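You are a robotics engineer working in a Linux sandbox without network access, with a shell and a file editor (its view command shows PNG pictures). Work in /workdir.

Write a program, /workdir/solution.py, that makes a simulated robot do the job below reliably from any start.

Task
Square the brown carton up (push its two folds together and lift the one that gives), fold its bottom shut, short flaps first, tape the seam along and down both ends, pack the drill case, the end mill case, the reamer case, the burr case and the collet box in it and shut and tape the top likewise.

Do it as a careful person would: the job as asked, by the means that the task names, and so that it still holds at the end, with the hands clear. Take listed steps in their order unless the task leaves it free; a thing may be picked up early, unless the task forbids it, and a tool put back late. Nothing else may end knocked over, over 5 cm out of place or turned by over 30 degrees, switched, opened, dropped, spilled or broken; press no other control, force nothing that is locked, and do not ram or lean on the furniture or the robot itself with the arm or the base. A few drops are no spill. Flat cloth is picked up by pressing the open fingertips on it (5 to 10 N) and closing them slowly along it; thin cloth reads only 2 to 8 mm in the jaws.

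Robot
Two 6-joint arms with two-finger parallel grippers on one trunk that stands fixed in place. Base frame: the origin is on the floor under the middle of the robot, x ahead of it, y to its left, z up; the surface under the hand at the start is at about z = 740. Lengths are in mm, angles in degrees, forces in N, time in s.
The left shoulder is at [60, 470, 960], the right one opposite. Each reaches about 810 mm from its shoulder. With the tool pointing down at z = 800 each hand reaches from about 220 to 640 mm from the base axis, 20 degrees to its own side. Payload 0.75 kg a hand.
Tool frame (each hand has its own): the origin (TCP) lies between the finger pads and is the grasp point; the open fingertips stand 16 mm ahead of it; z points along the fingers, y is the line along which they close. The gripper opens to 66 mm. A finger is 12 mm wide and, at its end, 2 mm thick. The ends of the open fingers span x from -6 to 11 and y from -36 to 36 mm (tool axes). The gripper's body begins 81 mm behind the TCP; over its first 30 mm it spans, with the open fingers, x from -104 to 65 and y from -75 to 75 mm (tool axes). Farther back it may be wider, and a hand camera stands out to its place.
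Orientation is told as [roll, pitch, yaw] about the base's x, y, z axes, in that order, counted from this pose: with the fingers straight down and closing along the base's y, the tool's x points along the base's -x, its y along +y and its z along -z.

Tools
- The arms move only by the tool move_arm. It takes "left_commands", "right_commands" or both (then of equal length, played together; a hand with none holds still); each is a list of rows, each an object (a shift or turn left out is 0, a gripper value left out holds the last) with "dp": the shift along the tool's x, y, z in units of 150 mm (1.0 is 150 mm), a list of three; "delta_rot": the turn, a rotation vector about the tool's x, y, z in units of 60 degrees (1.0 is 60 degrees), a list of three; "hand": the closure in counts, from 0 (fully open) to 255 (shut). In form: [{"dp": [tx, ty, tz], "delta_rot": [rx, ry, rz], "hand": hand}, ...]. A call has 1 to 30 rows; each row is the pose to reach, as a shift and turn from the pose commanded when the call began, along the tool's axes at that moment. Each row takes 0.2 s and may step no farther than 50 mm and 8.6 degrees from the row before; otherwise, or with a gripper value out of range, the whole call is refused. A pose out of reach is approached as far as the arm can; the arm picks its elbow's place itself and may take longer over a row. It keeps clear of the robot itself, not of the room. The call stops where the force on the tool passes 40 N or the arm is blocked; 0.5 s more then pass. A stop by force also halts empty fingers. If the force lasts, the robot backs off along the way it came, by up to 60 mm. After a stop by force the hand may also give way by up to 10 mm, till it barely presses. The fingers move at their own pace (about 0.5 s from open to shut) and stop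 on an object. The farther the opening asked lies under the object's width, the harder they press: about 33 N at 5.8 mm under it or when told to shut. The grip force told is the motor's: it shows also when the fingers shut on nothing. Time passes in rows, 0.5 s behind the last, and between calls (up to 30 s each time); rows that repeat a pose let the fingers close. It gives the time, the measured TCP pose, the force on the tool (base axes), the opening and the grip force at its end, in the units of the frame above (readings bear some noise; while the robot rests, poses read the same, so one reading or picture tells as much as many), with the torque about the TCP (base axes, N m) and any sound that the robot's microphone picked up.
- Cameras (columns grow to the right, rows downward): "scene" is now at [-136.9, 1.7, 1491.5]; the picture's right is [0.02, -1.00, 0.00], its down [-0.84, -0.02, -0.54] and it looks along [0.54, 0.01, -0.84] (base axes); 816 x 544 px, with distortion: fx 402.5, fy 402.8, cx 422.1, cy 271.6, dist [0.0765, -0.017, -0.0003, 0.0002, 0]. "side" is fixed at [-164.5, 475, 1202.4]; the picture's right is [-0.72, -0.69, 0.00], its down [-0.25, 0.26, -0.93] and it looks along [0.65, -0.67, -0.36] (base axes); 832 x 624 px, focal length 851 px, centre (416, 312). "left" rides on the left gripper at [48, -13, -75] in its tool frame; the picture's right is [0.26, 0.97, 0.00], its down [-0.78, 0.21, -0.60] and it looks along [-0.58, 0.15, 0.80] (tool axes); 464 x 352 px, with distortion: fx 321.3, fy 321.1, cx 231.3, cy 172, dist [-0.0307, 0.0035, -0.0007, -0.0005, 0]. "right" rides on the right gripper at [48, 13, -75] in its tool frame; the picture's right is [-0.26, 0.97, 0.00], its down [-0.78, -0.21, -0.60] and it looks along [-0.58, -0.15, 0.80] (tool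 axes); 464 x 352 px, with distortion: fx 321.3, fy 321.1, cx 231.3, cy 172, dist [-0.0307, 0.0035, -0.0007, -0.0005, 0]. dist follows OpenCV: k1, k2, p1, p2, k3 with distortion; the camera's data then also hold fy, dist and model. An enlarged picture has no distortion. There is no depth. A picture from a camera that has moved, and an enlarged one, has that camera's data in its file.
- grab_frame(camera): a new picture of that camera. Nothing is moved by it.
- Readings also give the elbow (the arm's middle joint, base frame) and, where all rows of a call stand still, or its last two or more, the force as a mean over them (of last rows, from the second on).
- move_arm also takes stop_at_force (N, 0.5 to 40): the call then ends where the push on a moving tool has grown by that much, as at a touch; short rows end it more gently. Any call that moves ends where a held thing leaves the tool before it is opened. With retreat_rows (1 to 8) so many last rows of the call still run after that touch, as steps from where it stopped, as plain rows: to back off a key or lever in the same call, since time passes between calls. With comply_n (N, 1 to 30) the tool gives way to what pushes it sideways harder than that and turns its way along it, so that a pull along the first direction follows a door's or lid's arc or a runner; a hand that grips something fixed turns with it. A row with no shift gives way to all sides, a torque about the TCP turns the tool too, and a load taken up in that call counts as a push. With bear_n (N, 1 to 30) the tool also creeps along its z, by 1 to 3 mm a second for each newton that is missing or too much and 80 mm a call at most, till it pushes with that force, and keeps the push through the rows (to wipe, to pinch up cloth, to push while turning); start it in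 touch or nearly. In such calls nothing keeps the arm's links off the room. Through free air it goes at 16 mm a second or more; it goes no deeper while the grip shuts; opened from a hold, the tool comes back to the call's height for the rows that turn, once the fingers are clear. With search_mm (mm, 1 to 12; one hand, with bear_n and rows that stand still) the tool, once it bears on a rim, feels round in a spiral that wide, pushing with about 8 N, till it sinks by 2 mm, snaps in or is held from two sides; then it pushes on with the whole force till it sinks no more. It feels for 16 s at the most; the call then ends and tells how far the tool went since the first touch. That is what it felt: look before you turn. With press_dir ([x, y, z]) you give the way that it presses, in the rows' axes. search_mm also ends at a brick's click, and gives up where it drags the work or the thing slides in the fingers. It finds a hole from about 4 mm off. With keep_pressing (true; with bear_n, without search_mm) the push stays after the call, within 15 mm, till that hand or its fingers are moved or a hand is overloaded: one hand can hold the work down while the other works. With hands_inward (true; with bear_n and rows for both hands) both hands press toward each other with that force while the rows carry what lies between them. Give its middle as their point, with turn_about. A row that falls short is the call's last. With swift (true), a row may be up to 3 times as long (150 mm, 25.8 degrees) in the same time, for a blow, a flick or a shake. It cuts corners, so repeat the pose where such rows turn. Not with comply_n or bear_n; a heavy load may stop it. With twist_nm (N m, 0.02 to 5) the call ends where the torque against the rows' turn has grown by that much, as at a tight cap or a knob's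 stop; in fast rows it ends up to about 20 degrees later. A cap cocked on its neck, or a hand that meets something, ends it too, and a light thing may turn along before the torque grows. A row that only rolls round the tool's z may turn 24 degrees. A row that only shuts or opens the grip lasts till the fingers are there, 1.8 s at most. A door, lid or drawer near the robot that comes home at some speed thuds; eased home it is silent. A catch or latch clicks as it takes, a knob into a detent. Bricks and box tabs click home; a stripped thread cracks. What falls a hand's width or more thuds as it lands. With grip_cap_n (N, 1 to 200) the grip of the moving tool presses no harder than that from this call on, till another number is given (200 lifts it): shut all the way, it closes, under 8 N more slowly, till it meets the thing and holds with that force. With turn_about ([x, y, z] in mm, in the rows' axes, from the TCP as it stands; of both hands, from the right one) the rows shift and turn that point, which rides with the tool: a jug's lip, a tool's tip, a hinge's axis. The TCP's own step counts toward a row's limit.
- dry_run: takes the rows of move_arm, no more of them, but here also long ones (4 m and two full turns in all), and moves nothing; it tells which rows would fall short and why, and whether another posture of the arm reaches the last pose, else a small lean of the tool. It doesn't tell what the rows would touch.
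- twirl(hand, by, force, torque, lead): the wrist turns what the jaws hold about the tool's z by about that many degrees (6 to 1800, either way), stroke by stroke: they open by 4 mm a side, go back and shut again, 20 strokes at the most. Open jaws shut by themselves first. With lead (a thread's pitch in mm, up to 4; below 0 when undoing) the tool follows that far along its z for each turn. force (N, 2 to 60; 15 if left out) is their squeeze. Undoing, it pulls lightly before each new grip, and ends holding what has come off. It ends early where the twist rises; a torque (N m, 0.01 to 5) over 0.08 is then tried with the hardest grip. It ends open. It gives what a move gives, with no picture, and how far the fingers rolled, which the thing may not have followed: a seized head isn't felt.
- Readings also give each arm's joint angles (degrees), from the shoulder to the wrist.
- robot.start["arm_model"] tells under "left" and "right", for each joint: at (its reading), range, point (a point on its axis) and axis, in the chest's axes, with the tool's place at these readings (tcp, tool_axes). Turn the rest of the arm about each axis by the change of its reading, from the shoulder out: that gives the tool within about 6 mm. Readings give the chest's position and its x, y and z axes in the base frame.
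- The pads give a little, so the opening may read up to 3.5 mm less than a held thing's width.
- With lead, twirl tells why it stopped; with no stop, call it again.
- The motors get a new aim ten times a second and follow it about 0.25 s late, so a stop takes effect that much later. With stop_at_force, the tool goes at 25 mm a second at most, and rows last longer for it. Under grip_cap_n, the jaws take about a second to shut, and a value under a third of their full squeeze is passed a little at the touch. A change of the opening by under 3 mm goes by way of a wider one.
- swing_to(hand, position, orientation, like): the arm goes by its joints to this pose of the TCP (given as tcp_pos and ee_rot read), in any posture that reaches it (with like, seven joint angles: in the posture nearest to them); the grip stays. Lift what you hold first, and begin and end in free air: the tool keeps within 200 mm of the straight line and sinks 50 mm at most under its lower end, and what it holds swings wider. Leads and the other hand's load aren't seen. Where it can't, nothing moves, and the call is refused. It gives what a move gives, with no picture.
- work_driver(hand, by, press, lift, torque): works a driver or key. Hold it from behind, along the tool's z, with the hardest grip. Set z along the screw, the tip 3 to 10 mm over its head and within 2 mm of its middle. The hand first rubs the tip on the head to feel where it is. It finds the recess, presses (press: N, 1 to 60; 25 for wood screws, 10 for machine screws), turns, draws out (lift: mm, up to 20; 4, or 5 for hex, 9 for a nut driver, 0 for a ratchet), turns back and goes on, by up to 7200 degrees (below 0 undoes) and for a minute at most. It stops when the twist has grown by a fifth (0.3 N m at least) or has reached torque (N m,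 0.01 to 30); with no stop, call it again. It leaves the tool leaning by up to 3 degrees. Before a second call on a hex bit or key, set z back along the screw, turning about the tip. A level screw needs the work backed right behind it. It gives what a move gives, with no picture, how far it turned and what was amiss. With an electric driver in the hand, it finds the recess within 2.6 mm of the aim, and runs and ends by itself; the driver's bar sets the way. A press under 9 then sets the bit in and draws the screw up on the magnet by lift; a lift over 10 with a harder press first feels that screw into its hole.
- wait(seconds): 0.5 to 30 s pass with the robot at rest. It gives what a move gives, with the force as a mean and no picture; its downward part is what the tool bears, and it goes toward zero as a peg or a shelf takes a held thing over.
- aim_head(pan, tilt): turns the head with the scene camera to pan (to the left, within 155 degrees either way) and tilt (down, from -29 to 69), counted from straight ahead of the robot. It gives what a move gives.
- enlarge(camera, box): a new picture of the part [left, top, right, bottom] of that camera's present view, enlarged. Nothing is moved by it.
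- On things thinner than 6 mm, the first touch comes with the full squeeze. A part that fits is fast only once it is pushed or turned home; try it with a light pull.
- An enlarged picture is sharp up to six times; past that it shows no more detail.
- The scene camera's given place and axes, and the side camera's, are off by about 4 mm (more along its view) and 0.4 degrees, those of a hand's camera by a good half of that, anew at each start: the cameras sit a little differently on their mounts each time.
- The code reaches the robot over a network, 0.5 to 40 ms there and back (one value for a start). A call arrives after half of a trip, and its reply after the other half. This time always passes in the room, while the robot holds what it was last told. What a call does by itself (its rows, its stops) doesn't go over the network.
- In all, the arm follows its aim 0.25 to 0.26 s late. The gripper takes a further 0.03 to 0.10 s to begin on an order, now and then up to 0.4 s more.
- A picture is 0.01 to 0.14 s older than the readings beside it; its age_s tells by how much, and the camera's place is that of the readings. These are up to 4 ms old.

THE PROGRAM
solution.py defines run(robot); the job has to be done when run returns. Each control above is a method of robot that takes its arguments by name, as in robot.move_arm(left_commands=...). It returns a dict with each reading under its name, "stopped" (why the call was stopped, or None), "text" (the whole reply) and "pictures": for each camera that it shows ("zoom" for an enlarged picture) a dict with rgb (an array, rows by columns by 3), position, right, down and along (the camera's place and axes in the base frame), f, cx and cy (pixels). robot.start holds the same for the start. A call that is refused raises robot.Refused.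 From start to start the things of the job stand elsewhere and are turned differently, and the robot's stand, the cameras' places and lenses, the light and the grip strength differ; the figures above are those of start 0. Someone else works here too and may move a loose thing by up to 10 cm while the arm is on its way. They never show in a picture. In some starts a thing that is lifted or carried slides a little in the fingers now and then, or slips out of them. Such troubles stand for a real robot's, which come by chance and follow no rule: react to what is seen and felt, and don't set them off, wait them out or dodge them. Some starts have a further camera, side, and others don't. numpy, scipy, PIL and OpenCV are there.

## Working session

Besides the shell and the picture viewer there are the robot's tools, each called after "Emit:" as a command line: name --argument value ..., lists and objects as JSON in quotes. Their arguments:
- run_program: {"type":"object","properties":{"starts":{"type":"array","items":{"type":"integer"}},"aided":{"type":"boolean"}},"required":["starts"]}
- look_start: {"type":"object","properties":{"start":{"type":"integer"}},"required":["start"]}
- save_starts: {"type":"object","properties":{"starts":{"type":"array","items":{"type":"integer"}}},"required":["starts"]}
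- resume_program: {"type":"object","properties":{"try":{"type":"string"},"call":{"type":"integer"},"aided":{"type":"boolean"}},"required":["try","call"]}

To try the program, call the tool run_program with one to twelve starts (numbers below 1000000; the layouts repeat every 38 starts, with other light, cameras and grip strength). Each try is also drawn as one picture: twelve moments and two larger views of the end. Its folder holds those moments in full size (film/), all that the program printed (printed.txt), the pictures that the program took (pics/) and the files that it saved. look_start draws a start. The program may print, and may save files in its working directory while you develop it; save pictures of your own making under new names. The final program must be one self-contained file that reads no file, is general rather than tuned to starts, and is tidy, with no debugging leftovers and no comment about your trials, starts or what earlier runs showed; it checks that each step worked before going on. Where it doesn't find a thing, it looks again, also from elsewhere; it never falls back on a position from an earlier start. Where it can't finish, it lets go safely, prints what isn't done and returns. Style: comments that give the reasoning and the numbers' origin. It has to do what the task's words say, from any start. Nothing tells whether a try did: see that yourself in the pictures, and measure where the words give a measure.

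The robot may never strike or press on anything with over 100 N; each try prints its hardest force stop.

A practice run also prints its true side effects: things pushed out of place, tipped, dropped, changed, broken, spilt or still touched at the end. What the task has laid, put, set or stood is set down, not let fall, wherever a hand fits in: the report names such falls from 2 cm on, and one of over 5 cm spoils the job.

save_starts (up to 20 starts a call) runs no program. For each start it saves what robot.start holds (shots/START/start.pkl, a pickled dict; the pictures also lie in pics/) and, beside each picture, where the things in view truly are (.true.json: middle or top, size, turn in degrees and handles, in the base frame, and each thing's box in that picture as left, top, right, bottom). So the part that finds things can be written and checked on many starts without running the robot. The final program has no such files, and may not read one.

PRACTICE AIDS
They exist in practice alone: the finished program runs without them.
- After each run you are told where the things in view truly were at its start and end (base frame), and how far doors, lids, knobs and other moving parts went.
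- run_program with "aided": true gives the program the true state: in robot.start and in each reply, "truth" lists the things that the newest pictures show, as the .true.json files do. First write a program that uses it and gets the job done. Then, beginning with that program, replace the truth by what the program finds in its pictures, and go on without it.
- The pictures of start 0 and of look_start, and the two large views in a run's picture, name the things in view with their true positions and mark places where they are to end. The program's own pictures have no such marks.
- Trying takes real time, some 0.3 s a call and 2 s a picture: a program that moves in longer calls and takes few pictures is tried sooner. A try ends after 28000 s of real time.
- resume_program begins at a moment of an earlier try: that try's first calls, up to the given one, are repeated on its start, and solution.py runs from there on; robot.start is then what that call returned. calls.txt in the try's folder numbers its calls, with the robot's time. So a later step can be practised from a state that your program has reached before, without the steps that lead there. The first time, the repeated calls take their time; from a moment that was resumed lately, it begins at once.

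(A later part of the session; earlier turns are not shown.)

```bash
cd /workdir/src; cat a_model.py b_arms.py
```

```text
"""Square, fold, tape, pack and seal the brown carton.

The carton is too light to stay put under one hand, so every fold is made by both hands pushing
against each other. The joints are soft, so each pose carries the push that is expected there, and
the command is set beyond the pose by as much as the joints will give. Things are found by fitting
the outline of a small model to their colour in the picture.

Lengths are in mm, angles in degrees and forces in N, in the base frame unless a comment says
otherwise. On the carton, `along` runs with the seam towards the left hand's end, and `across`
runs at right angles to it towards the long wall that is nearer the robot.
"""
from collections import namedtuple
from copy import copy
from functools import partial

import cv2
import numpy as np
from scipy.optimize import least_squares, minimize
from scipy.spatial.transform import Rotation


class Trouble(Exception):
    """A step did not work; the message tells what was seen or felt."""


# ---------------------------------------------------------------------------------------------
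# Geometry

X, Y, Z = np.eye(3)
NONE = np.zeros(3)
TABLE = 740.0                               # height of the table top
DOWN = np.diag([-1.0, 1.0, -1.0])           # the tool's axes at roll = pitch = yaw = 0

# A tool pose: TCP, axes, and the force (optionally also the torque, N m) that it is to exert.
Pose = namedtuple('Pose', 'p R push', defaults=[NONE])


def vec(*values):
    return np.array(values, float)


def unit(v):
    return v / np.linalg.norm(v)


def sin(degrees):
    return np.sin(np.radians(degrees))


def cos(degrees):
    return np.cos(np.radians(degrees))


def heading(degrees):
    return vec(cos(degrees), sin(degrees), 0)


def azimuth(v):
    return np.degrees(np.arctan2(v[1], v[0]))


def wrap(degrees, period=360):
    return (degrees + period / 2) % period - period / 2


def rot(axis, degrees):
    x, y, z = unit(axis)
    K = np.array([[0, -z, y], [z, 0, -x], [-y, x, 0]])
    return np.eye(3) + sin(degrees) * K + (1 - cos(degrees)) * K @ K


def turn_between(R0, R1):
    """The rotation vector, in degrees about the axes of R0, that leads to R1."""
    return Rotation.from_matrix(R0.T @ R1).as_rotvec(degrees=True)


def axes(z, y):
    """Tool axes with the fingers along z, closing as nearly along y as they can."""
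    z = unit(z)
    x = unit(np.cross(y, z))
    return np.column_stack([x, np.cross(z, x), z])


def leaning(way, lean, roll=0):
    """Fingers that point `lean` from straight down towards `way`. At roll 0 the jaws are level
    and the gripper's bulky side (its -x) is uppermost."""
    return axes(way * sin(lean) - Z * cos(lean), np.cross(Z, way)) @ rot(Z, roll)


TIP = vec(3, 0, 16)                         # the end of the shut fingers, in the tool's axes


def tip_at(point, R, push=NONE, side=0):
    """The pose that puts the fingertips' end at a point; with `side`, the end of the finger that
    stands so far along the tool's y."""
    return Pose(point - R @ (TIP + side * Y), R, push)


def tip_of(pose, side=0):
    return pose.p + pose.R @ (TIP + side * Y)


def carried(points, pose):
    """Points that are given in a pose's axes."""
    return pose.p + points @ pose.R.T


def shifted(pose, by):
    return Pose(pose.p + by, pose.R)


def between(a, b, step, turn):
    """How many rows a straight move takes."""
    return max(1, int(np.ceil(max(np.linalg.norm(b.p - a.p) / step,
                                  np.linalg.norm(turn_between(a.R, b.R)) / turn) - 1e-6)))


def blend(a, b, rows):
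    """The poses of a straight move from a to b, without a itself."""
    turn = turn_between(a.R, b.R)
    first, last = (np.r_[pose.push, NONE][:6] for pose in (a, b))
    return [Pose(a.p + k * (b.p - a.p),
                 a.R @ Rotation.from_rotvec(k * turn, degrees=True).as_matrix(),
                 first + k * (last - first)) for k in np.arange(1, rows + 1) / rows]


# ---------------------------------------------------------------------------------------------
# The arms' model. Lengths and ranges are those of robot.start['arm_model']; the right arm is the
# left one mirrored.

LEFT, RIGHT = HANDS = ('left', 'right')
MIRROR = {LEFT: -1, RIGHT: 1}
SHOULDER = {LEFT: vec(60, 470, 960), RIGHT: vec(60, -470, 960)}
UPPER_ARM, FOREARM, HAND_LENGTH = vec(60, 0, 300), 300.0, 200.0
RANGES = np.array([[-175, 175], [-104, 70], [2, 178], [-175, 175], [-105, 126], [-175, 175]])

# Joint stiffness (N m per radian) and the lag from friction (degrees), fitted to the difference
# between commanded and read joint angles.
STIFFNESS = vec(78, 265, 227, 45, 80, 20)
FRICTION_LAG = vec(0.12, 0.45, 0.38, 0.17, 0.1, 0.1)


def chain(hand, q):
    """The tool's pose at joint angles q, and the Jacobian (m and radians)."""
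    s = MIRROR[hand]
    waist = rot(Z, s * q[0])
    fore = waist @ rot(Y, q[1] + q[2])
    rolled = fore @ rot(Z, s * q[3])
    R = rolled @ rot(Y, q[4]) @ rot(Z, s * q[5])
    elbow = SHOULDER[hand] + waist @ rot(Y, q[1]) @ UPPER_ARM
    wrist = elbow + FOREARM * fore[:, 2]
    p = wrist + HAND_LENGTH * R[:, 2]
    spin = np.array([s * Z, waist[:, 1], waist[:, 1], s * fore[:, 2], rolled[:, 1], s * R[:, 2]])
    lever = (p - np.array([SHOULDER[hand], SHOULDER[hand], elbow, wrist, wrist, wrist])) / 1000
    return Pose(p, R), np.hstack([np.cross(spin, lever), spin]).T


def postures(hand, pose):
    """Joint angles for a pose with the wrist bent down and with it bent up, and the reach that
    is left over (mm)."""
    s = MIRROR[hand]
    wrist = pose.p - HAND_LENGTH * pose.R[:, 2] - SHOULDER[hand]
    upper, distance = np.linalg.norm(UPPER_ARM), np.linalg.norm(wrist)
    crook = np.degrees(np.arctan2(UPPER_ARM[0], UPPER_ARM[2]))
    bend = np.arccos(np.clip((distance ** 2 - upper ** 2 - FOREARM ** 2) / (2 * upper * FOREARM),
                             -1, 1))
    lift = (np.arctan2(np.hypot(*wrist[:2]), wrist[2])
            - np.arctan2(FOREARM * np.sin(bend), upper + FOREARM * np.cos(bend)))
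    arm = [s * azimuth(wrist), np.degrees(lift) - crook, np.degrees(bend) + crook]
    M = (rot(Z, s * arm[0]) @ rot(Y, arm[1] + arm[2])).T @ pose.R
    pitch = np.degrees(np.arccos(np.clip(M[2, 2], -1, 1)))
    first, last = s * azimuth(M[:, 2]), s * azimuth([-M[2, 0], M[2, 1]])
    return ([vec(*arm, first, pitch, last), vec(*arm, wrap(first + 180), -pitch, wrap(last + 180))],
            upper + FOREARM - distance)


def nearest_posture(hand, pose, q):
    """The joint angles for a pose that lie nearest q, and their margin to the arm's limits."""
    both, spare = postures(hand, pose)
    best = min(both, key=lambda option: np.abs(option - q).sum())
    return best, min(spare, (best - RANGES[:, 0]).min(), (RANGES[:, 1] - best).min())


def margin(hand, poses, q):
    """The least margin (mm or degrees) along straight moves through poses, beginning at q. A
    joint that would have to jump, as near the wrist's singularity, counts against it."""
    least = nearest_posture(hand, poses[0], q)[1]
    for a, b in zip(poses, poses[1:]):
        for pose in blend(a, b, between(a, b, 25, 5)):
            following, spare = nearest_posture(hand, pose, q)
            least, q = min(least, spare, 30 - np.abs(following - q).max()), following
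    return least


def droop(q, J):
    """How far the joints sink under the arm's own weight (degrees), fitted like STIFFNESS."""
    fore = sin(q[1] + q[2])
    return vec(0, 0.15 + 1.05 * sin(q[1] + 11.3) + 0.45 * fore - J[2, 4], 0.8 * fore - 0.35,
               -3.5 * J[2, 3], -J[2, 4], 0)


def lattice(xs, ys, zs, pitch=14):
    sides = [np.linspace(a, b, int(abs(b - a) / pitch) + 2) for a, b in (xs, ys, zs)]
    return np.stack(np.meshgrid(*sides), -1).reshape(-1, 3)


def finger_points(opening, length=70):
    """Corners of the fingers' cross-sections in the tool's axes: 10 mm by 2 mm at the end, and
    growing at 18 degrees on the edges and 21 degrees on the backs."""
    return np.array([TIP + (i * (5 + 0.32 * back), j * (opening / 2 + 2 + 0.38 * back), -back)
                     for back in range(0, length + 1, 10) for i in (-1, 0, 1) for j in (-1, 1)])


# The rest of the gripper in the tool's axes: finger rail, camera, mount and wrist.
BODY = np.vstack([lattice((-30, 30), (-75, 75), (-75, -100)),
                  lattice((40, 65), (-26, 26), (-70, -90)),
                  lattice((-40, -110), (-22, 22), (-100, -150)),
                  lattice((-28, 28), (-28, 28), (-100, -225), 30)])

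# An obstacle: middle, axes and half sizes.
Box = namedtuple('Box', 'middle axes half')
PLATE = Box(vec(-20, 0, 783), np.eye(3), vec(200, 700, 50))     # the deck that bears the arms


def clearance(points, boxes):
    """The least distance from points to boxes, up to 60 mm; below 0 inside one."""
    least, middle = 60.0, points.mean(0)
    radius = np.linalg.norm(points - middle, axis=1).max()
    for box in boxes:
        if np.max(np.abs((middle - box.middle) @ box.axes) - box.half) - radius < least:
            out = np.abs((points - box.middle) @ box.axes) - box.half
            least = min(least, (np.linalg.norm(np.maximum(out, 0), axis=1)
                                + np.minimum(out.max(1), 0)).min())
    return least


# ---------------------------------------------------------------------------------------------
# Moving

# Waist, shoulder and elbow at rest: the wrist is 500 mm over the table and out at the side, so
# the hand may turn any way there, and it hides none of the work from the head's camera.
REST = {LEFT: vec(18, -15, 100, 0, 85, 0), RIGHT: vec(-10, -15, 100, 0, 85, 0)}


def by_hand(pairs):
    """Pairs of (left pose, right pose) as each hand's path."""
    return dict(zip(HANDS, zip(*pairs)))


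class Arm:
    """What has been asked of one arm, and how to ask so that it gets there."""

    def __init__(self, hand):
        self.hand = hand
        self.zero = np.zeros(6)             # true joint angles less the read ones
        self.load = (0.0, NONE)             # weight in the hand, and its middle in the tool's axes

    def restart(self, q):
        """Take the place where the arm is as its goal: at the beginning, and after a stop."""
        self.goal, self.q = chain(self.hand, q)[0], q
        self.bias, self.drag = np.zeros(6), np.zeros(6)
        self.sent, self.guessed = self.command(self.q, NONE), True

    def command(self, q, push):
        """The pose to command so that the soft joints come to rest at q, exerting `push`."""
        self.drag = np.clip(self.drag + (q - self.q) / 0.15, -1, 1)
        self.q = q
        pose, J = chain(self.hand, q)
        weight, middle = self.load
        wrench = np.r_[push, NONE][:6] + np.r_[weight * Z, np.cross(pose.R @ middle / 1000, weight * Z)]
        give = np.degrees(J.T @ wrench / STIFFNESS)
        aim = q - self.zero - droop(q, J) + FRICTION_LAG * self.drag + self.bias + give
        return chain(self.hand, aim)[0]


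class Motion:
    """Moves of one or both hands. Arguments named `paths`, `poses` or `jaws` map hands to theirs."""

    def __init__(self, robot):
        self.robot, self.reading, self.heard = robot, robot.start, ''
        self.arms = {hand: Arm(hand) for hand in HANDS}
        self.restart()

    def call(self, name, **arguments):
        try:
            reply = getattr(self.robot, name)(**arguments)
        except self.robot.Refused as refusal:
            raise Trouble(f'{name} was refused: {refusal}') from None
        if 'left_tcp_pos' in reply:
            self.reading = reply
        self.heard += ''.join(line for line in reply['text'].splitlines() if 'heard' in line)
        return reply

    def act(self, name, **arguments):
        """A call that moves."""
        try:
            reply = self.call(name, **arguments)
            if reply['stopped'] or 'out of reach' in reply['text']:
                raise Trouble(reply['stopped'] or 'a pose was out of reach')
        except Trouble:
            self.restart()
            raise

    def restart(self):
        for hand, arm in self.arms.items():
            arm.restart(self.joints(hand))

    def joints(self, hand):
        """The true joint angles. The third of the seven readings is a dummy."""
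        return np.delete(self.reading[hand + '_joint angles'], 2) + self.arms[hand].zero

    def pose(self, hand):
        return chain(hand, self.joints(hand))[0]

    def set_zero(self, hand, zero):
        arm = self.arms[hand]
        arm.q, arm.zero = arm.q + zero - arm.zero, zero
        arm.goal = chain(hand, arm.q)[0]

    def opening(self, hand):
        return self.reading[hand + '_gripper_width']

    def goal(self, hand):
        return self.arms[hand].goal

    def lag(self, hand):
        return self.goal(hand).p - self.pose(hand).p

    def send(self, rows, jaws=None, **options):
        """Play rows of (joint angles, push), at most 30 a call and less than half a turn."""
        commands = {hand: [] for hand in rows}
        last = [self.arms[hand].sent for hand in rows]
        for row in zip(*rows.values()):
            poses = [self.arms[hand].command(*wish) for hand, wish in zip(rows, row)]
            count = max(between(a, b, 49, 8.5) for a, b in zip(last, poses))    # a row's limits
            for hand, a, b in zip(rows, last, poses):
                commands[hand] += blend(a, b, count)
            last = poses
        while any(commands.values()):
            count = 0
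            for row in zip(*(commands[hand][:30] for hand in rows)):
                if count and any(np.linalg.norm(turn_between(self.arms[hand].sent.R, pose.R)) > 160
                                 for hand, pose in zip(rows, row)):
                    break
                count += 1
            arguments = {}
            for hand in rows:
                origin = self.arms[hand].sent
                grip = {'hand': round(255 * (1 - min(jaws[hand], 66) / 66))} if hand in (jaws or ()) else {}
                arguments[hand + '_commands'] = [
                    {'dp': (origin.R.T @ (pose.p - origin.p) / 150).tolist(),
                     'delta_rot': (turn_between(origin.R, pose.R) / 60).tolist(), **grip}
                    for pose in commands[hand][:count]]
            self.act('move_arm', **arguments, **options)
            for hand in rows:
                self.arms[hand].sent, commands[hand] = commands[hand][count - 1], commands[hand][count:]

    def follow(self, paths, step=30, turn=6, jaws=None, **options):
        """Move in straight lines through lists of poses, at `step` mm and `turn` degrees a row.
        A push changes by 1.5 N a row at most, since it stands for a shift of some millimetres."""
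        rows = {hand: [] for hand in paths}
        last = {hand: self.goal(hand) for hand in paths}
        q = {hand: self.arms[hand].q for hand in paths}
        for poses in zip(*paths.values()):
            count = max(max(between(last[hand], pose, step, turn),
                            int(np.linalg.norm(pose.push[:3] - last[hand].push[:3]) / 1.5) + 1)
                        for hand, pose in zip(paths, poses))
            for hand, pose in zip(paths, poses):
                for row in blend(last[hand], pose, count):
                    following, spare = nearest_posture(hand, row, q[hand])
                    if spare < 0 or np.abs(following - q[hand]).max() > 40:
                        raise Trouble(f'the {hand} hand cannot reach {np.round(row.p)}')
                    q[hand] = following
                    rows[hand].append((following, row.push))
                last[hand] = pose
        for hand in paths:
            self.arms[hand].goal = last[hand]
        self.send(rows, jaws, **options)

    def move(self, hand, *poses, jaw=None, **options):
        self.follow({hand: poses}, jaws=None if jaw is None else {hand: jaw}, **options)

    def both(self, *pairs, **options):
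        self.follow(by_hand(pairs), **options)

    def grip(self, jaws, **options):
        self.follow({hand: [self.goal(hand)] * 2 for hand in jaws}, jaws=jaws, **options)

    def pinch(self, jaws, force):
        """Set the jaws on card, which springs in them; the robot may take that for a loss and stop."""
        for _ in range(3):
            try:
                return self.grip(jaws, grip_cap_n=force)
            except Trouble as trouble:
                if 'left the tool' not in str(trouble):
                    raise

    def bend(self, poses, angles, pushes):
        """Take both hands through the pairs poses(angle, pushes) against a resistance that is not
        known. A hand that trails lacks as much push as its joints have given, and gets most of it."""
        for angle in angles:
            for _ in range(3):
                pair = poses(angle, pushes)
                self.both(pair, step=8)
                trails, gives = [], []
                for hand, pose in zip(HANDS, pair):
                    lever = unit(pose.push) @ chain(hand, self.arms[hand].q)[1][:3]
                    trails.append(self.lag(hand) @ unit(pose.push))
                    gives.append(1000 * np.sum(lever ** 2 / STIFFNESS))
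                pushes = np.clip(pushes + 0.7 * np.divide(trails, np.maximum(gives, 1.5)), 1, 18)
                if max(trails) < 6:
                    break
        return pushes

    def trim(self, *hands):
        """In free air: take what the joints now miss their goal by into all later commands."""
        for hand in hands:
            arm = self.arms[hand]
            arm.bias = arm.bias + arm.q - self.joints(hand)

    def glide(self, routes, jaws=None):
        """Move by the joints through lists of joint angles; the hand that is done first waits."""
        rows = {}
        for hand, route in routes.items():
            q, rows[hand] = self.arms[hand].q, []
            for target in route:
                poses = [chain(hand, q + k * (target - q))[0] for k in np.linspace(0, 1, 9)]
                count = max(int(np.abs(target - q).max() / 8) + 1,
                            *(between(a, b, 40 / 8, 7.5 / 8) for a, b in zip(poses, poses[1:])))
                rows[hand] += [(angles, NONE) for angles in np.linspace(q, target, count + 1)[1:]]
                q = target
        count = max(map(len, rows.values()))
        for hand, row in rows.items():
            row += row[-1:] * (count - len(row))
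            self.arms[hand].goal = chain(hand, row[-1][0])[0]
        self.send(rows, jaws)
        for hand in routes:
            if np.abs(self.joints(hand) - self.arms[hand].q).max() > 25:
                self.restart()
                raise Trouble(f'the {hand} arm took another posture than the one asked for')

    def folded(self, hand):
        """The arm drawn back and up in its own plane."""
        q = self.arms[hand].q
        return np.r_[q[0], REST[hand][1:3], q[3:]]

    def rest(self, *hands, jaws=None):
        """Draw the arms back to their rest, leaving the wrists as they are."""
        self.glide({hand: [self.folded(hand), np.r_[REST[hand][:3], self.arms[hand].q[3:]]]
                    for hand in hands}, jaws)

    def swing(self, hand, q):
        """swing_to takes the wrist through its singularity. It also names a pose outright, whereas
        rows count from the last command, which after a stop is only guessed."""
        arm = self.arms[hand]
        arm.bias, arm.guessed = np.zeros(6), False
        arm.goal, arm.sent = chain(hand, q)[0], arm.command(q, NONE)
        turn = Rotation.from_matrix(arm.sent.R @ DOWN.T).as_euler('xyz', degrees=True)
        self.act('swing_to', hand=hand, position=arm.sent.p.tolist(), orientation=turn.tolist(),
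                 like=np.insert(q, 2, 0).tolist())

    def travel(self, targets, jaws=None):
        """Go to joint angles by way of the rest, where the wrist has room to turn."""
        def resting(hand, bend):
            q = self.arms[hand].q
            return np.r_[REST[hand][:3], q[3], bend, q[5]]

        bends = {hand: self.arms[hand].q[4] for hand in targets}
        routes = {hand: [self.folded(hand), resting(hand, np.copysign(max(abs(bend), 30), bend))]
                  for hand, bend in bends.items()}
        swings = [hand for hand in targets if bends[hand] * targets[hand][4] < 0 or self.arms[hand].guessed]
        if swings:
            self.glide({hand: [route[0], resting(hand, np.copysign(30, bends[hand]))]
                        for hand, route in routes.items()}, jaws)
            for hand in swings:
                self.swing(hand, resting(hand, np.copysign(30, targets[hand][4])))
            routes = {hand: [] for hand in targets}
        for hand, target in targets.items():
            arm = REST[hand][:3]
            routes[hand] += [np.r_[arm, target[3:]], np.r_[target[0], arm[1:], target[3:]], target]
        self.glide(routes, jaws)

    def begin(self, paths, jaws=None):
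        """Travel to the first poses of paths, in the postures that can follow them best."""
        targets = {}
        for hand, poses in paths.items():
            options = [(margin(hand, poses, q), q) for q in postures(hand, poses[0])[0]]
            spare, targets[hand] = max(options, key=lambda option: min(option[0], 12) + (option[1][4] > 0))
            if spare < 0:
                raise Trouble(f'the {hand} hand cannot work at {np.round(poses[-1].p)}')
        self.travel(targets, jaws)
        self.trim(*paths)

    def settle(self, *hands):
        """In free air: take up what the joints miss their goal by."""
        self.trim(*hands)
        self.follow({hand: [self.goal(hand)] for hand in hands})

    def lift(self, hand, by, **options):
        self.move(hand, shifted(self.goal(hand), by), **options)

    def back_out(self, hand):
        """From wherever a hand is: back along its fingers, unless the robot's deck is behind it,
        and up as far as it reaches."""
        pose = self.goal(hand)
        back = shifted(pose, -20 * pose.R[:, 2])
        if clearance(carried(BODY, back), [PLATE]) < 10:
            back = shifted(pose, 20 * Z + 3 * X)
        rise = max(0, TABLE + 210 - tip_of(back)[2])
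        for share in (1, 0.6, 0.3):
            path = [Pose(pose.p, pose.R), *lifting(hand, back, max(45, share * rise))]
            if margin(hand, path, self.arms[hand].q) > 0 and postures(hand, path[-1])[1] > 25:
                self.move(hand, *path, step=15)
                break
        self.rest(hand)
```

```bash
cd /workdir/src; cat f_plan.py; sed -n 1,380p g_job.py
```

```text
# ---------------------------------------------------------------------------------------------
# Planning

def gun_boxes(place):
    return [Box(placed(vec(*middle), place, GUN_HEIGHT), rot(Z, place[2]), vec(*size) / 2)
            for middle, size in GUN_SHAPE]


def gun_route(start, end, grip, obstacles):
    """Joint angles that carry the gun directly and as low as gives it 20 mm of room; shoulder and
    elbow bend away from the even glide for that."""
    def score(route):
        poses = [chain(RIGHT, a + k * (b - a))[0] for a, b in zip([start] + route, route) for k in (0.5, 1)]
        guns = [pose.p + (GUN_POINTS - grip.p) @ grip.R @ pose.R.T for pose in poses[:-1]]
        return min(20, *(clearance(gun, obstacles) for gun in guns)) - 0.04 * np.mean(guns, (0, 1))[2]

    ways = np.linspace(start, end, 5)[1:-1]
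    return max(([q + k * vec(0, shoulder, elbow, 0, 0, 0) for q, k in zip(ways, (1, 1, 0.6))] + [end]
                for shoulder in range(0, -25, -4) for elbow in range(-6, 25, 6)), key=score)


def flat_sweep(places):
    """Points that the flat carton passes when it is dragged through places."""
    return np.vstack([placed(FLAT, a + k * (b - a)) for a, b in zip(places, places[1:])
                      for k in np.linspace(0, 1, 2 + int(np.abs(b - a) @ (1, 1, 3) / 30))])


def stirred(start, via, end):
    """Places that turn the flat carton at `via`. Two fingertips have too little grip to turn it
    on the spot; while it slides in small circles, the table hardly resists 15 degrees a round."""
    count = 12 * int(np.ceil(abs(end[2] - start[2]) / 15))
    circles = [vec(*via[:2], start[2] + (end[2] - start[2]) * k / count) + 18 * heading(30 * k)
               for k in range(count)]
    return [start, *circles, end]


def plan_drag(start, obstacles):
    """Places that take the flat carton to where it is squared, with its left fold to the left.
    It is turned where there is room, and kept to the right as far as the gun lets the right
    hand work there, since that leaves more of the table to the cases."""
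    start, best = vec(*start[:2], wrap(start[2] + 90) - 90), (-np.inf, None)
    for end in (vec(x, y, -90) for y in range(-250, -124, 25) for x in (400, 380, 420, 440)):
        room = min(clearance(hand_points(beside_folds(end, 0)[1], 0), obstacles),
                   clearance(placed(FLAT, end), obstacles), 25)
        cost = 0.04 * (end[1] + 250) + 0.03 * abs(end[0] - 400)
        for share in (0.5, 1, 0) if room - cost > best[0] else ():
            via = (start + share * (end - start))[:2]
            places = [start, vec(*via, start[2]), vec(*via, -90), end]
            score = min(room, clearance(flat_sweep(places), obstacles)) - cost
            best = max(best, (score, places), key=lambda option: option[0])
    return best[1]


def best_drawing(options, outline, obstacles):
    """Of (hand, point, way), the hand and path with the most room for it and for the outline of
    what it draws, or None. As a last resort, this may take the arm close to its limits."""
    best = -4, None
    for hand, point, way in options:
        room = min(12, clearance(outline + way, obstacles))
        for lean, roll in ((lean, roll) for lean in (20, 30, 38, 44, 48, 52) for roll in (0, 90, -90)):
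            path = drawing(hand, point, way, lean, roll)
            score = min(room, *(ease(hand, pose, 0, obstacles, 0.3) for pose in path)) - lean / 20
            best = max(best, (score, (hand, path)), key=lambda option: option[0])
    return best[1]


def drawing_gun(place, obstacles):
    """A gun that stands on edge is drawn across by its roll and falls flat, on its plate if there
    is room. One that lies flat is drawn nearer by its handle, or else by its roll."""
    frame = gun_frame(place)
    roll, outline = carried(GUN_PARTS[1][0], frame).mean(0), carried(GUN_POINTS, frame)
    if abs(place[3]) == 90:
        options = [(RIGHT, roll + 55 * Z, side * 60 * frame.R[:, 2]) for side in (-1, 1)]
        return best_drawing(options, outline, obstacles)
    for point in (carried(vec(-110, -17.5, 0), frame) + 12 * Z, roll + 26 * Z):
        ways = [80 * heading(azimuth(SHOULDER[RIGHT] - point) + turn) for turn in (0, -30, 30, -60, 60)]
        if plan := best_drawing([(RIGHT, point, way) for way in ways], outline, obstacles):
            return plan
    return None


def hanging_gun(place, obstacles):
    """For a gun that lies flat: from over its handle's end down to it, and up till it hangs;
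    or None."""
    def path(turn, lean, share):
        pose = by_handle_end(place, lean, turn)
        way = share * 200 * heading(place[2]) + (1 - share) * 150 * unit((SHOULDER[RIGHT] - pose.p) * (1, 1, 0))
        return [shifted(pose, 70 * Z), pose, shifted(pose, 45 * Z), shifted(pose, 320 * Z + way)]

    def room(poses):
        return min(margin(RIGHT, poses, postures(RIGHT, poses[0])[0][0]),
                   *(ease(RIGHT, pose, 50, obstacles) for pose in poses), 12)

    best = max((path(turn, lean, share) for turn in (0, 12, -12) for lean in (0, 15, -15, 30, -30, 45, -45)
                for share in (0.7, 0.35, 0)), key=room)
    return best if room(best) > -4 else None


def traffic(drag, gun):
    """Points that the carton, the gun or a hand will pass near the table."""
    lying = lying_middle(vec(*drag[-1][:2], 0, 0)) + 75 * Y
    cartons = [FOLDING._replace(height=UPRIGHT), PACKING]
    pairs = [squaring(drag[-1], angle) for angle in (0, 40, 90)]
    pairs += [standing_up(lying, 90, 0, gap=gap) for gap in (0, 25)]
    pairs += [turning_over(carton.rim - DEPTH / 2 * Z, carton.yaw, 0, gap=gap)
              for carton in cartons for gap in (0, 25)]
    points = [hand_points(pose, 60) for pair in pairs for pose in pair]
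    points += [flat_sweep(stirred(drag[0], drag[1], drag[-1])), hand_points(on_gun(gun), 60)]
    points += [placed(GUN_POINTS, gun, GUN_HEIGHT)]
    points += [placed(lattice((-105, 105), (-80, 80), (0, 0)), vec(*cartons[0][:3]) * k
                      + vec(*cartons[1][:3]) * (1 - k)) for k in (0, 0.5, 1)]
    return np.vstack(points)


class Layout:
    """The cases on the table: how to hold them, and where to put them out of the way. Each
    choice is rated by its least room (mm), up to what is ample."""
    AMPLE = 12
    FINGER = 14                             # what an open finger takes up beside a case
    SIDES = {LEFT: range(400, -60, -15), RIGHT: range(-760, -400, 15)}

    def __init__(self, table, fixed, passing, cases):
        self.table, self.fixed, self.cases = table, fixed, cases
        self.room = {name: table.room(passing[passing[:, 2] < TABLE + size[2] + 15])
                     for name, (_, size) in CASES.items()}
        self.carton = []                    # its boxes as it is now
        self.carry = 100                    # how high a case is lifted to pass over the rest
        self.parked = set()

    def others(self, name, beside=0):
        return [case_box(other, place, beside) for other, place in self.cases.items() if other != name]

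    def obstacles(self, name):
        return self.fixed + self.carton + self.others(name)

    def aside(self, name, place):
        return self.room[name][self.table.cells(footprint(name, place))].min() - 12

    def apart(self, name, place):
        return min(clearance(footprint(name, place, self.FINGER), self.obstacles(name)),
                   clearance(footprint(name, place), self.others(name, self.FINGER)))

    def packable(self, name, place):
        return self.packing(name, place, PACKING)[0] - 4        # the carton is set down within 4 mm

    def in_the_way(self, name):
        return self.aside(name, self.cases[name]) < -3

    def to_move(self):
        """The cases in the carton's way, and once those that would be hard to pack; leftmost first."""
        return [name for name, place in sorted(self.cases.items(), key=lambda item: -item[1][1])
                if self.in_the_way(name) or name not in self.parked and self.packable(name, place) < 0]

    def hold_room(self, name, place, hand, grasp, obstacles, height):
        room = self.AMPLE
        for pose in lifting(hand, on_table(name, grasp, place), height):
            room = room if room < -50 else min(room, ease(hand, pose, CASES[name][1][1] + 16, obstacles))
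        return room

    def packing(self, name, place, carton):
        """The room, hand and grasp that are best for taking a case from a place into the carton."""
        obstacles = carton_boxes(carton) + self.fixed + self.others(name)
        return max(((self.hold_room(name, place, hand, grasp, obstacles, 190), hand, grasp)
                    for hand in HANDS for grasp in grasps(name, packing=True)), key=lambda option: option[0])

    def holds(self, name, place, hand, options):
        """Those grasps that serve at a place, the roomiest and plainest first."""
        obstacles = self.obstacles(name)
        rooms = {grasp: self.hold_room(name, place, hand, grasp, obstacles, self.carry) for grasp in options}
        return sorted((grasp for grasp in options if rooms[grasp] > -4),
                      key=lambda grasp: np.abs(grasp[1:]) @ (0.1, 0.5, 0.1) - rooms[grasp])

    def best_place(self, name, hand, options, xs, ys, tests):
        best, move = 0, None
        for place in (vec(x, y, yaw) for yaw in (90, 0, 135, 45) for x in xs for y in ys):
            room = self.AMPLE - 4
            for test in tests:
                room = room if room <= best else min(room, test(name, place))
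            for turned in (place, place + (0, 0, 180)) if room > best else ():
                for grasp in self.holds(name, turned, hand, options)[:1]:
                    best, move = room, (hand, grasp, turned)
        return move

    def all_holds(self, name):
        holds = {hand: self.holds(name, self.cases[name], hand, grasps(name, packing=False))[:8] for hand in HANDS}
        return {hand: options for hand, options in holds.items() if options}

    def parking(self, name):
        """The hand, grasp and place for moving a case, or None. Each hand fills its own side from
        the far corner on. Failing that, a case that is in the way goes where it will have to be
        moved again: within the other hand's reach, or to wait for room near the carton."""
        holds = self.all_holds(name)
        sides = [(hand, range(590, 240, -15), self.SIDES[hand]) for hand in holds]
        searches = [(*side, (self.aside, self.apart, self.packable)) for side in sides]
        if len(holds) == 1:
            searches.append((*holds, range(400, 480, 15), (0, -15, 15, -30, 30), (self.apart,)))
        if self.in_the_way(name):
            searches += [(*side, (self.aside, self.apart)) for side in sides]
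        moves = (self.best_place(name, hand, holds[hand], *where) for hand, *where in searches)
        return next(filter(None, moves), None)

    def drawing_near(self, name):
        """For a case that no grasp reaches. Drawn by its nearer end, it also swings into line."""
        size, options = CASES[name][1], []
        ends = placed(np.array([(k * (size[0] / 2 - 12), 0, size[2]) for k in (-1, 1)]), self.cases[name])
        for turn, hand in ((turn, hand) for turn in (0, -25, 25, -50, 50) for hand in HANDS):
            point = min(ends, key=lambda end: np.linalg.norm(end - SHOULDER[hand]))
            options.append((hand, point, 65 * heading(azimuth(SHOULDER[hand] - point) + turn)))
        return best_drawing(options, footprint(name, self.cases[name]), self.obstacles(name))

    def toppling(self, name):
        """For a case that stands on its narrow side: drawn across by its top, it falls flat."""
        place = self.cases[name]
        point = vec(*place[:2], TABLE + CASES[name][1][1])
        return best_drawing([(hand, point, 35 * heading(place[2] + turn)) for hand in HANDS for turn in (90, -90)],
                            footprint(name, place), self.obstacles(name))


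# ---------------------------------------------------------------------------------------------
# The job

def moved(before, after, limit=12):
    """Whether two sightings (x, y, yaw, ...) differ by more than sightings do."""
    return np.hypot(*np.subtract(after[:2], before[:2])) > limit or abs(wrap(after[2] - before[2])) > 8


class Job:
    """Each step begins with a look and ends with a check, so that it can be tried again."""

    def __init__(self, robot):
        self.motion = Motion(robot)
        self.eyes = Eyes(self.motion)
        self.layout = self.flat = self.drag = self.lying = self.carton = self.gun = None
        self.grip = None                    # how the right hand holds the gun
        self.taped = False                  # a strip is laid, and has yet to be checked
        self.held = None                    # the case in a hand, the hand, and the path it came by
        self.sunk = NONE                    # how far under its plan that hand found the table
        self.upset = set()                  # cases that may not lie label up any more

    # Looking

    def find(self, name, near, view):
        """A case that a hand has lost or missed may lie on any side, and then look like the gun's handle."""
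        gun = [placed(solid, self.gun, GUN_HEIGHT) for solid, _ in GUN_PARTS]
        return find_case(view, name, vec(*near[:2], TABLE), (0, 90, 180) if name in self.upset else (0,), gun)

    def look_at_case(self, name, near=vec(460, 80, 0), width=800):
        return self.eyes.search(name, partial(self.find, name, near), vec(*near[:2], TABLE), width)

    def look_from_above(self, name):
        """The carton may hide a case from the head, but not from a hand over it."""
        point, obstacles = vec(*self.layout.cases[name][:2], TABLE), self.layout.obstacles(name)
        options = [(hand, tip_at(point + 200 * Z - back * heading(way), leaning(heading(way), lean)))
                   for back, lean in ((50, -15), (120, 0)) for hand in HANDS for way in range(0, 360, 30)]
        hand, pose = max(options, key=lambda option: min(ease(*option, 66, obstacles), 30))
        self.motion.begin({hand: [pose]}, {hand: 66})
        seen = self.find(name, point, self.eyes.hand_view(hand))
        self.motion.rest(hand)
        return seen

    def locate(self, name):
        """Look for a case where it was, from above, and all over the table."""
        place = self.layout.cases[name]
        seen = self.find(name, place, self.eyes.view(vec(*place[:2], TABLE), 450))
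        seen = self.look_from_above(name) if seen is None else seen
        self.layout.cases[name] = self.look_at_case(name, place) if seen is None else seen

    def look_at_gun(self, near, width=550, rolls=(0,)):
        return self.eyes.search('tape gun', partial(find_gun, rolls=rolls), vec(*near[:2], GUN_HEIGHT), width)

    def look_for(self, find, guess, height):
        return self.eyes.search('carton', lambda view: find(view, self.eyes.card(view), guess),
                                vec(*guess[:2], height), 560)

    def look_at_flat(self):
< truncated lines 278-310 >
...HEET, self.flat)])
        fixed = [PLATE] + gun_boxes(self.gun) + table.behind()
        self.drag = plan_drag(self.flat, fixed)
        self.layout = Layout(table, fixed, traffic(self.drag, self.gun), cases)

    # The cases

    def aim_at(self, name, hand, grasp, height):
        """Bring the open hand over a case; its camera has the last look, from a little behind."""
        motion, cases, opening = self.motion, self.layout.cases, CASES[name][1][1] + 16
        place, obstacles = cases[name], self.layout.obstacles(name)
        pose = on_table(name, grasp, place)
        top = lifting(hand, pose, height)[-1]
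        hovers = [shifted(lifting(hand, pose, up)[-1], -back * heading(place[2] + grasp.turn))
                  for up, back in ((80, 45), (100, 25), (80, 10), (60, 0))]
        hover = max(hovers, key=lambda option: min(
            12, *(ease(hand, passed, opening, obstacles) for passed in blend(top, option, 4))))
        motion.travel({hand: postures(hand, top)[0][0]}, {hand: opening})
        motion.move(hand, hover)
        motion.trim(hand)
        seen = self.find(name, place, self.eyes.hand_view(hand))
        if seen is None:
            motion.move(hand, top)
            motion.rest(hand)
            self.locate(name)
            seen = cases[name]
            motion.travel({hand: postures(hand, top)[0][0]})
        turn = wrap(seen[2] - place[2], 360 / len(grasps(name, packing=True)))
        cases[name] = vec(*seen[:2], place[2] + turn, seen[3])
        if moved(place, cases[name], 20):
            raise Trouble(f'the {name} has been moved')

    def pick(self, name, hand, grasp, height):
        """Take a case and lift it. The cases are so low that the fingers first feel for the table."""
        motion = self.motion
        self.aim_at(name, hand, grasp, height)
        path = lifting(hand, on_table(name, grasp, self.layout.cases[name]), height)
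        motion.move(hand, path[1])
        motion.settle(hand)
        upset, self.upset = self.upset, self.upset | {name}
        gap = hand_points(path[0], motion.opening(hand))[:, 2].min() - TABLE
        motion.move(hand, shifted(path[0], -gap * Z), shifted(path[0], -(gap + 3) * Z)._replace(push=-3 * Z), step=10)
        self.sunk = (path[0].p[2] - gap - motion.pose(hand).p[2]) * Z
        if self.sunk[2] < -13:
            raise Trouble(f'the fingers came down on something, not beside the {name}')
        path = [shifted(pose, -self.sunk) for pose in path]
        motion.move(hand, path[0])
        motion.grip({hand: 0}, grip_cap_n=200)
        self.check_held(name, hand)
        self.held = name, hand, path
        motion.move(hand, *path[1:], step=20)
        self.check_held(name, hand)
        self.upset = upset

    def check_held(self, name, hand):
        if not -6 < self.motion.opening(hand) - CASES[name][1][1] < 5:
            raise Trouble(f'the {name} is not squarely in the jaws ({self.motion.opening(hand)} mm)')

    def lower(self, hand, path):
        """Go to the first pose of a path, and on till what is held bears on what is under it."""
        motion = self.motion
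        motion.glide({hand: [postures(hand, path[0])[0][0]]})
        motion.trim(hand)
        motion.move(hand, *path[1:-1], step=15)
        motion.settle(hand)
        motion.move(hand, path[-1]._replace(push=-1.5 * Z), step=6)
        if motion.lag(hand)[2] < -15:
            raise Trouble(f'the {hand} hand is caught on something above its place')

    def let_go(self, hand, path, opening):
        self.motion.grip({hand: self.motion.opening(hand) + opening + 1})
        self.held = None
        self.motion.move(hand, *path[-2::-1], step=20)
        self.motion.rest(hand)

    def set_down(self, path, opening):
        hand = self.held[1]
        self.lower(hand, path)
        self.let_go(hand, path, opening)

    def draw(self, hand, path):
        """Move a thing under the fingertips."""
        motion = self.motion
        motion.travel({hand: postures(hand, path[0])[0][0]}, {hand: 0})
        motion.move(hand, path[1], step=15)
        motion.settle(hand)
        motion.move(hand, *path[2:], step=8)
        motion.rest(hand)

    def draw_case(self, name, plan):
        """Tells whether there was a way to."""
        if plan:
            self.upset.add(name)
            self.draw(*plan)
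            self.locate(name)
        return bool(plan)

    def lay_flat(self, name):
        """Find a case, and tip it over if it stands on a narrow side."""
        layout, (_, width, height) = self.layout, CASES[name][1]
        self.locate(name)
        for _ in range(3):
            if layout.cases[name][3] != 90 or abs(width - height) < 5:
                return
            self.draw_case(name, layout.toppling(name))
        raise Trouble(f'the {name} stands on its edge')

    def improve(self, names):
        """Put the first of these cases that allows it in a better place, or else draw one nearer."""
        layout = self.layout
        for name in names:
            if move := layout.parking(name):
                hand, grasp, place = move
                self.pick(name, hand, grasp, layout.carry)
                self.set_down(lifting(hand, shifted(on_table(name, grasp, place), -self.sunk), layout.carry)[::-1], 16)
                layout.cases[name] = self.look_at_case(name, place, 400)
                layout.parked.add(name)
                return True
        return any(not layout.all_holds(name) and self.draw_case(name, layout.drawing_near(name)) for name in names)

    def clear_table(self):
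        layout = self.layout
        layout.carton = [Box(vec(*self.flat[:2], TABLE), rot(Z, self.flat[2]), vec(175, 123, 12))]
        for name in CASES:
            self.lay_flat(name)
        for _ in range(3 * len(CASES)):
            if not self.improve(layout.to_move()):
                break
        for name in filter(layout.in_the_way, CASES):
            raise Trouble(f'there is no room to move the {name} out of the way')

    def is_packed(self, name):
        return shows_inside(self.eyes.view(self.carton.rim, 400), self.carton, name)

    def pack(self, name):
        carton, layout = self.look(), self.layout
        layout.carton, layout.carry = carton_boxes(carton), 190
        if not self.is_packed(name):        # it may have slipped from the fingers over the carton
            self.lay_flat(name)
            for _ in range(3):
                if layout.packing(name, layout.cases[name], carton)[0] > 0 or not self.improve([name]):
                    break
            room, hand, grasp = layout.packing(name, layout.cases[name], carton)
            if room < -6:
                raise Trouble(f'the {name} cannot be taken from where it lies')
            self.pick(name, hand, grasp, 190)
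            carton = self.carton if moved(carton, self.look()) else carton
            path = [shifted(in_carton(name, grasp, carton, *how), -self.sunk)
                    for how in ((175, 0), (60, 0.8), (30, 1), (0, 1))]
            self.set_down(path, 8)
            if not self.is_packed(name):
                raise Trouble(f'the {name} does not show in the carton')
            if SLOTS[name].rest + CASES[name][1][2] > 60:
                self.centre(name, hand, path)
        del layout.cases[name]

    def centre(self, name, hand, path):
        """The short flaps' ends pass a case that stands this high by only 5 mm a side. So it is
        taken again where the hand left it, if need be, and set over; by a little less than it is
        off, since part of that was the joints' friction."""
        motion, carton = self.motion, self.look()
        off = off_middle(self.eyes.view(carton.rim, 400), carton, name)
        if 3 < abs(off) < 10:
            better = [shifted(pose, -0.75 * off * carton.along) for pose in path]
            motion.travel({hand: postures(hand, path[0])[0][0]}, {hand: 66})
            self.lower(hand, path)
            motion.grip({hand: 0}, grip_cap_n=200)
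            motion.move(hand, shifted(path[-1], 8 * Z), shifted(better[-1], 8 * Z),
                        better[-1]._replace(push=-1.5 * Z), step=3)
            self.let_go(hand, better, 8)

    # The carton

    def drag_flat(self):
        """Drag the flat carton under the open right fingertips, pressed on with 6 N. It follows
        only 60 % of their turn, so a large one is overdone, and made before it goes on its way."""
        motion, via, end = self.motion, self.drag[1], self.drag[-1]

        def places(start):
            start = vec(*start[:2], wrap(start[2] + 90) - 90)
            turn = end[2] - start[2]
            overdone = vec(*via[:2], start[2] + np.clip(1.4 * turn, -70, 70))
            return stirred(start, via, end if abs(turn) < 16 else overdone)

        way = places(self.approach(self.look_at_flat, lambda start: {
            RIGHT: [pressing_flat(start, 70)] + [pressing_flat(place) for place in places(start)]}, {RIGHT: 66}))
        motion.move(RIGHT, pressing_flat(way[0], 15))
        motion.settle(RIGHT)
        motion.move(RIGHT, *(pressing_flat(place, push=6) for place in way), step=8, turn=2)
        motion.move(RIGHT, pressing_flat(way[-1]), pressing_flat(way[-1], 70))
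        motion.rest(RIGHT)
        self.flat = self.eyes.search('flat carton', find_flat, vec(*way[-1][:2], TABLE), 600)

    def place_flat(self):
        self.look_at_flat()
        for _ in range(6):
            if not moved(self.drag[-1], self.flat, 20):
                return
            self.drag_flat()
        raise Trouble('the flat carton does not follow the fingers')

    def start_fold(self, place, height):
        """Push the folds together and lift the right one; tells whether it gave, and if not lays
        the carton down again. The flat carton's creases lie only 3 mm off the line of the push,
        so the fold gives only to 22 N from a fingertip 3 to 9 mm over the table, which is felt
        for first. By 35 degrees, a fold that gives has brought the hands 16 mm closer."""
        motion, way = self.motion, heading(place[2])
        motion.both(beside_folds(place, 20))
        motion.settle(*HANDS)
        motion.both(beside_folds(place, 0, 3), step=5)
        level = tip_of(motion.pose(RIGHT))[2] + height
        for ahead, share in ((0, 1), (3, 0.8), (3, 0.7), (3, 0.6)):
            rise = level - tip_of(motion.pose(RIGHT))[2]
            motion.lift(RIGHT, share * rise * Z - ahead * way)
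        offset = (motion.goal(RIGHT).p - squaring(place, 2)[1].p)[2] * Z

        def push(*steps):
            pairs = [squaring(place, *how) for how in steps]
            motion.both(*((left, right._replace(p=right.p + offset)) for left, right in pairs), step=8)
            return np.linalg.norm(tip_of(motion.pose(LEFT)) - tip_of(motion.pose(RIGHT)))

        if push((2, 0), (2, 6), (2, 20), (4, 22)) - push((10, 20), (20, 13), (35, 8)) > 7:
            return True
        push((15, 8), (2, 4), (2, 0))
        motion.both(beside_folds(place, 8), beside_folds(place, 20))
        return False

    def square_up(self):
        """Lift the fold that gives, and take the carton as far past square as it springs back."""
        motion = self.motion
        self.place_flat()
        place = self.approach(self.look_at_flat, lambda place: by_hand(
            [beside_folds(place, 80)] + [squaring(place, angle) for angle in (2, 35, 65, 95)]), {LEFT: 0, RIGHT: 0})
        way = heading(place[2])
        if not any(self.start_fold(place, height) for height in (6.5, 8, 5)):
            raise Trouble('the fold did not give')
        motion.both(*(squaring(place, *how) for how in ((50, 6), (65, 5), (80, 4), (95, 3))), step=8)
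        # From here the right fingertips' friction holds the carton, and the left make way.
        motion.move(RIGHT, squaring(place, 98, inward=8)[1])
        motion.move(LEFT, *(shifted(motion.goal(LEFT), up * Z - back * way) for back, up in ((30, 15), (150, 165))))
        motion.move(RIGHT, *(squaring(place, angle, inward=inward)[1] for angle, inward in (
            (106, 6), (114, 4.5), (122, 3), (130, 1), (136, 1), (125, 1), (112, 1), (100, 1), (92, -2))), step=10)
        motion.move(RIGHT, *(shifted(motion.goal(RIGHT), 20 * Z + back * way) for back in (0, 50)), step=10)
        motion.rest(*HANDS)
        self.lying = vec(*(vec(*place[:2], 0) - 80 * way)[:2], place[2], 3)
        if abs(self.look_at_lying()[3]) > 25:
            raise Trouble('the carton has not stayed square')

    def stand_up(self):
        """Turn the carton onto its top flaps, so that its bottom is uppermost."""
        motion, high = self.motion, vec(*FOLDING[:2], TABLE + 165)

        def route(lying):
            middle, yaw = lying_middle(lying), lying[2] + 180
            way = [standing_up(middle + 120 * Z, yaw, 0, gap=70), standing_up(middle, yaw, 0, gap=25),
                   standing_up(middle, yaw, 0), standing_up(middle, yaw, 0, 10)]
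            way += [standing_up(middle + k * (high - middle), yaw, roll, 10)
                    for k, roll in ((0.3, 5), (0.6, 15), (1, 45))]
            return way + [standing_up(high, yaw + k * wrap(FOLDING.yaw - yaw), 45 + 45 * k, 10)
                          for k in (0.25, 0.5, 0.75, 1)]

        if self.carton is None:             # else an earlier attempt got it that far
            way = route(self.approach(self.look_at_lying, lambda lying: by_hand(route(lying)), {LEFT: 60, RIGHT: 0}))
            motion.both(way[1])
            motion.settle(*HANDS)
            motion.both(*way[2:4], step=8)
            motion.both(*way[4:], step=12, turn=4)
            self.carton, middle = FOLDING, FOLDING.rim - 50 * Z
            motion.both(*(standing_up(middle, FOLDING.yaw, 90, *how) for how in ((10, 0), (0, 3), (0, 16))), step=8)
            left, right = standing_up(middle + 168 * Z, FOLDING.yaw, 90, gap=45)
            motion.both((tip_at(tip_of(left), rot(FOLDING.across, -35) @ left.R), right))
            motion.rest(*HANDS)
        self.look()

    def fold_short_flaps(self):
        """Bend the short flaps in, press them down inside, and pinch each till it stands 19 degrees
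        from its wall. The crease springs back by 59 degrees from there, and a short flap that stays
        5 degrees up would jam the long ones with its edges. At the top the cases stop the flaps at
        33 degrees, so they are held for a minute, in which the creases yield by some degrees more."""
        motion = self.motion
        carton = self.approach(self.look, lambda carton: by_hand(short_flaps(carton)), {LEFT: 56, RIGHT: 56})
        way = short_flaps(carton)
        motion.both(way[1], step=15)
        motion.settle(*HANDS)
        motion.both(*way[2:], step=8)
        for _ in range(2):
            depths = {hand: carton.height - 3 - tip_of(motion.pose(hand))[2] for hand in HANDS}
            if min(depths.values()) < 24:       # a flap that lands on the collet box stops them at 20
                raise Trouble('a short flap did not go down inside')
```

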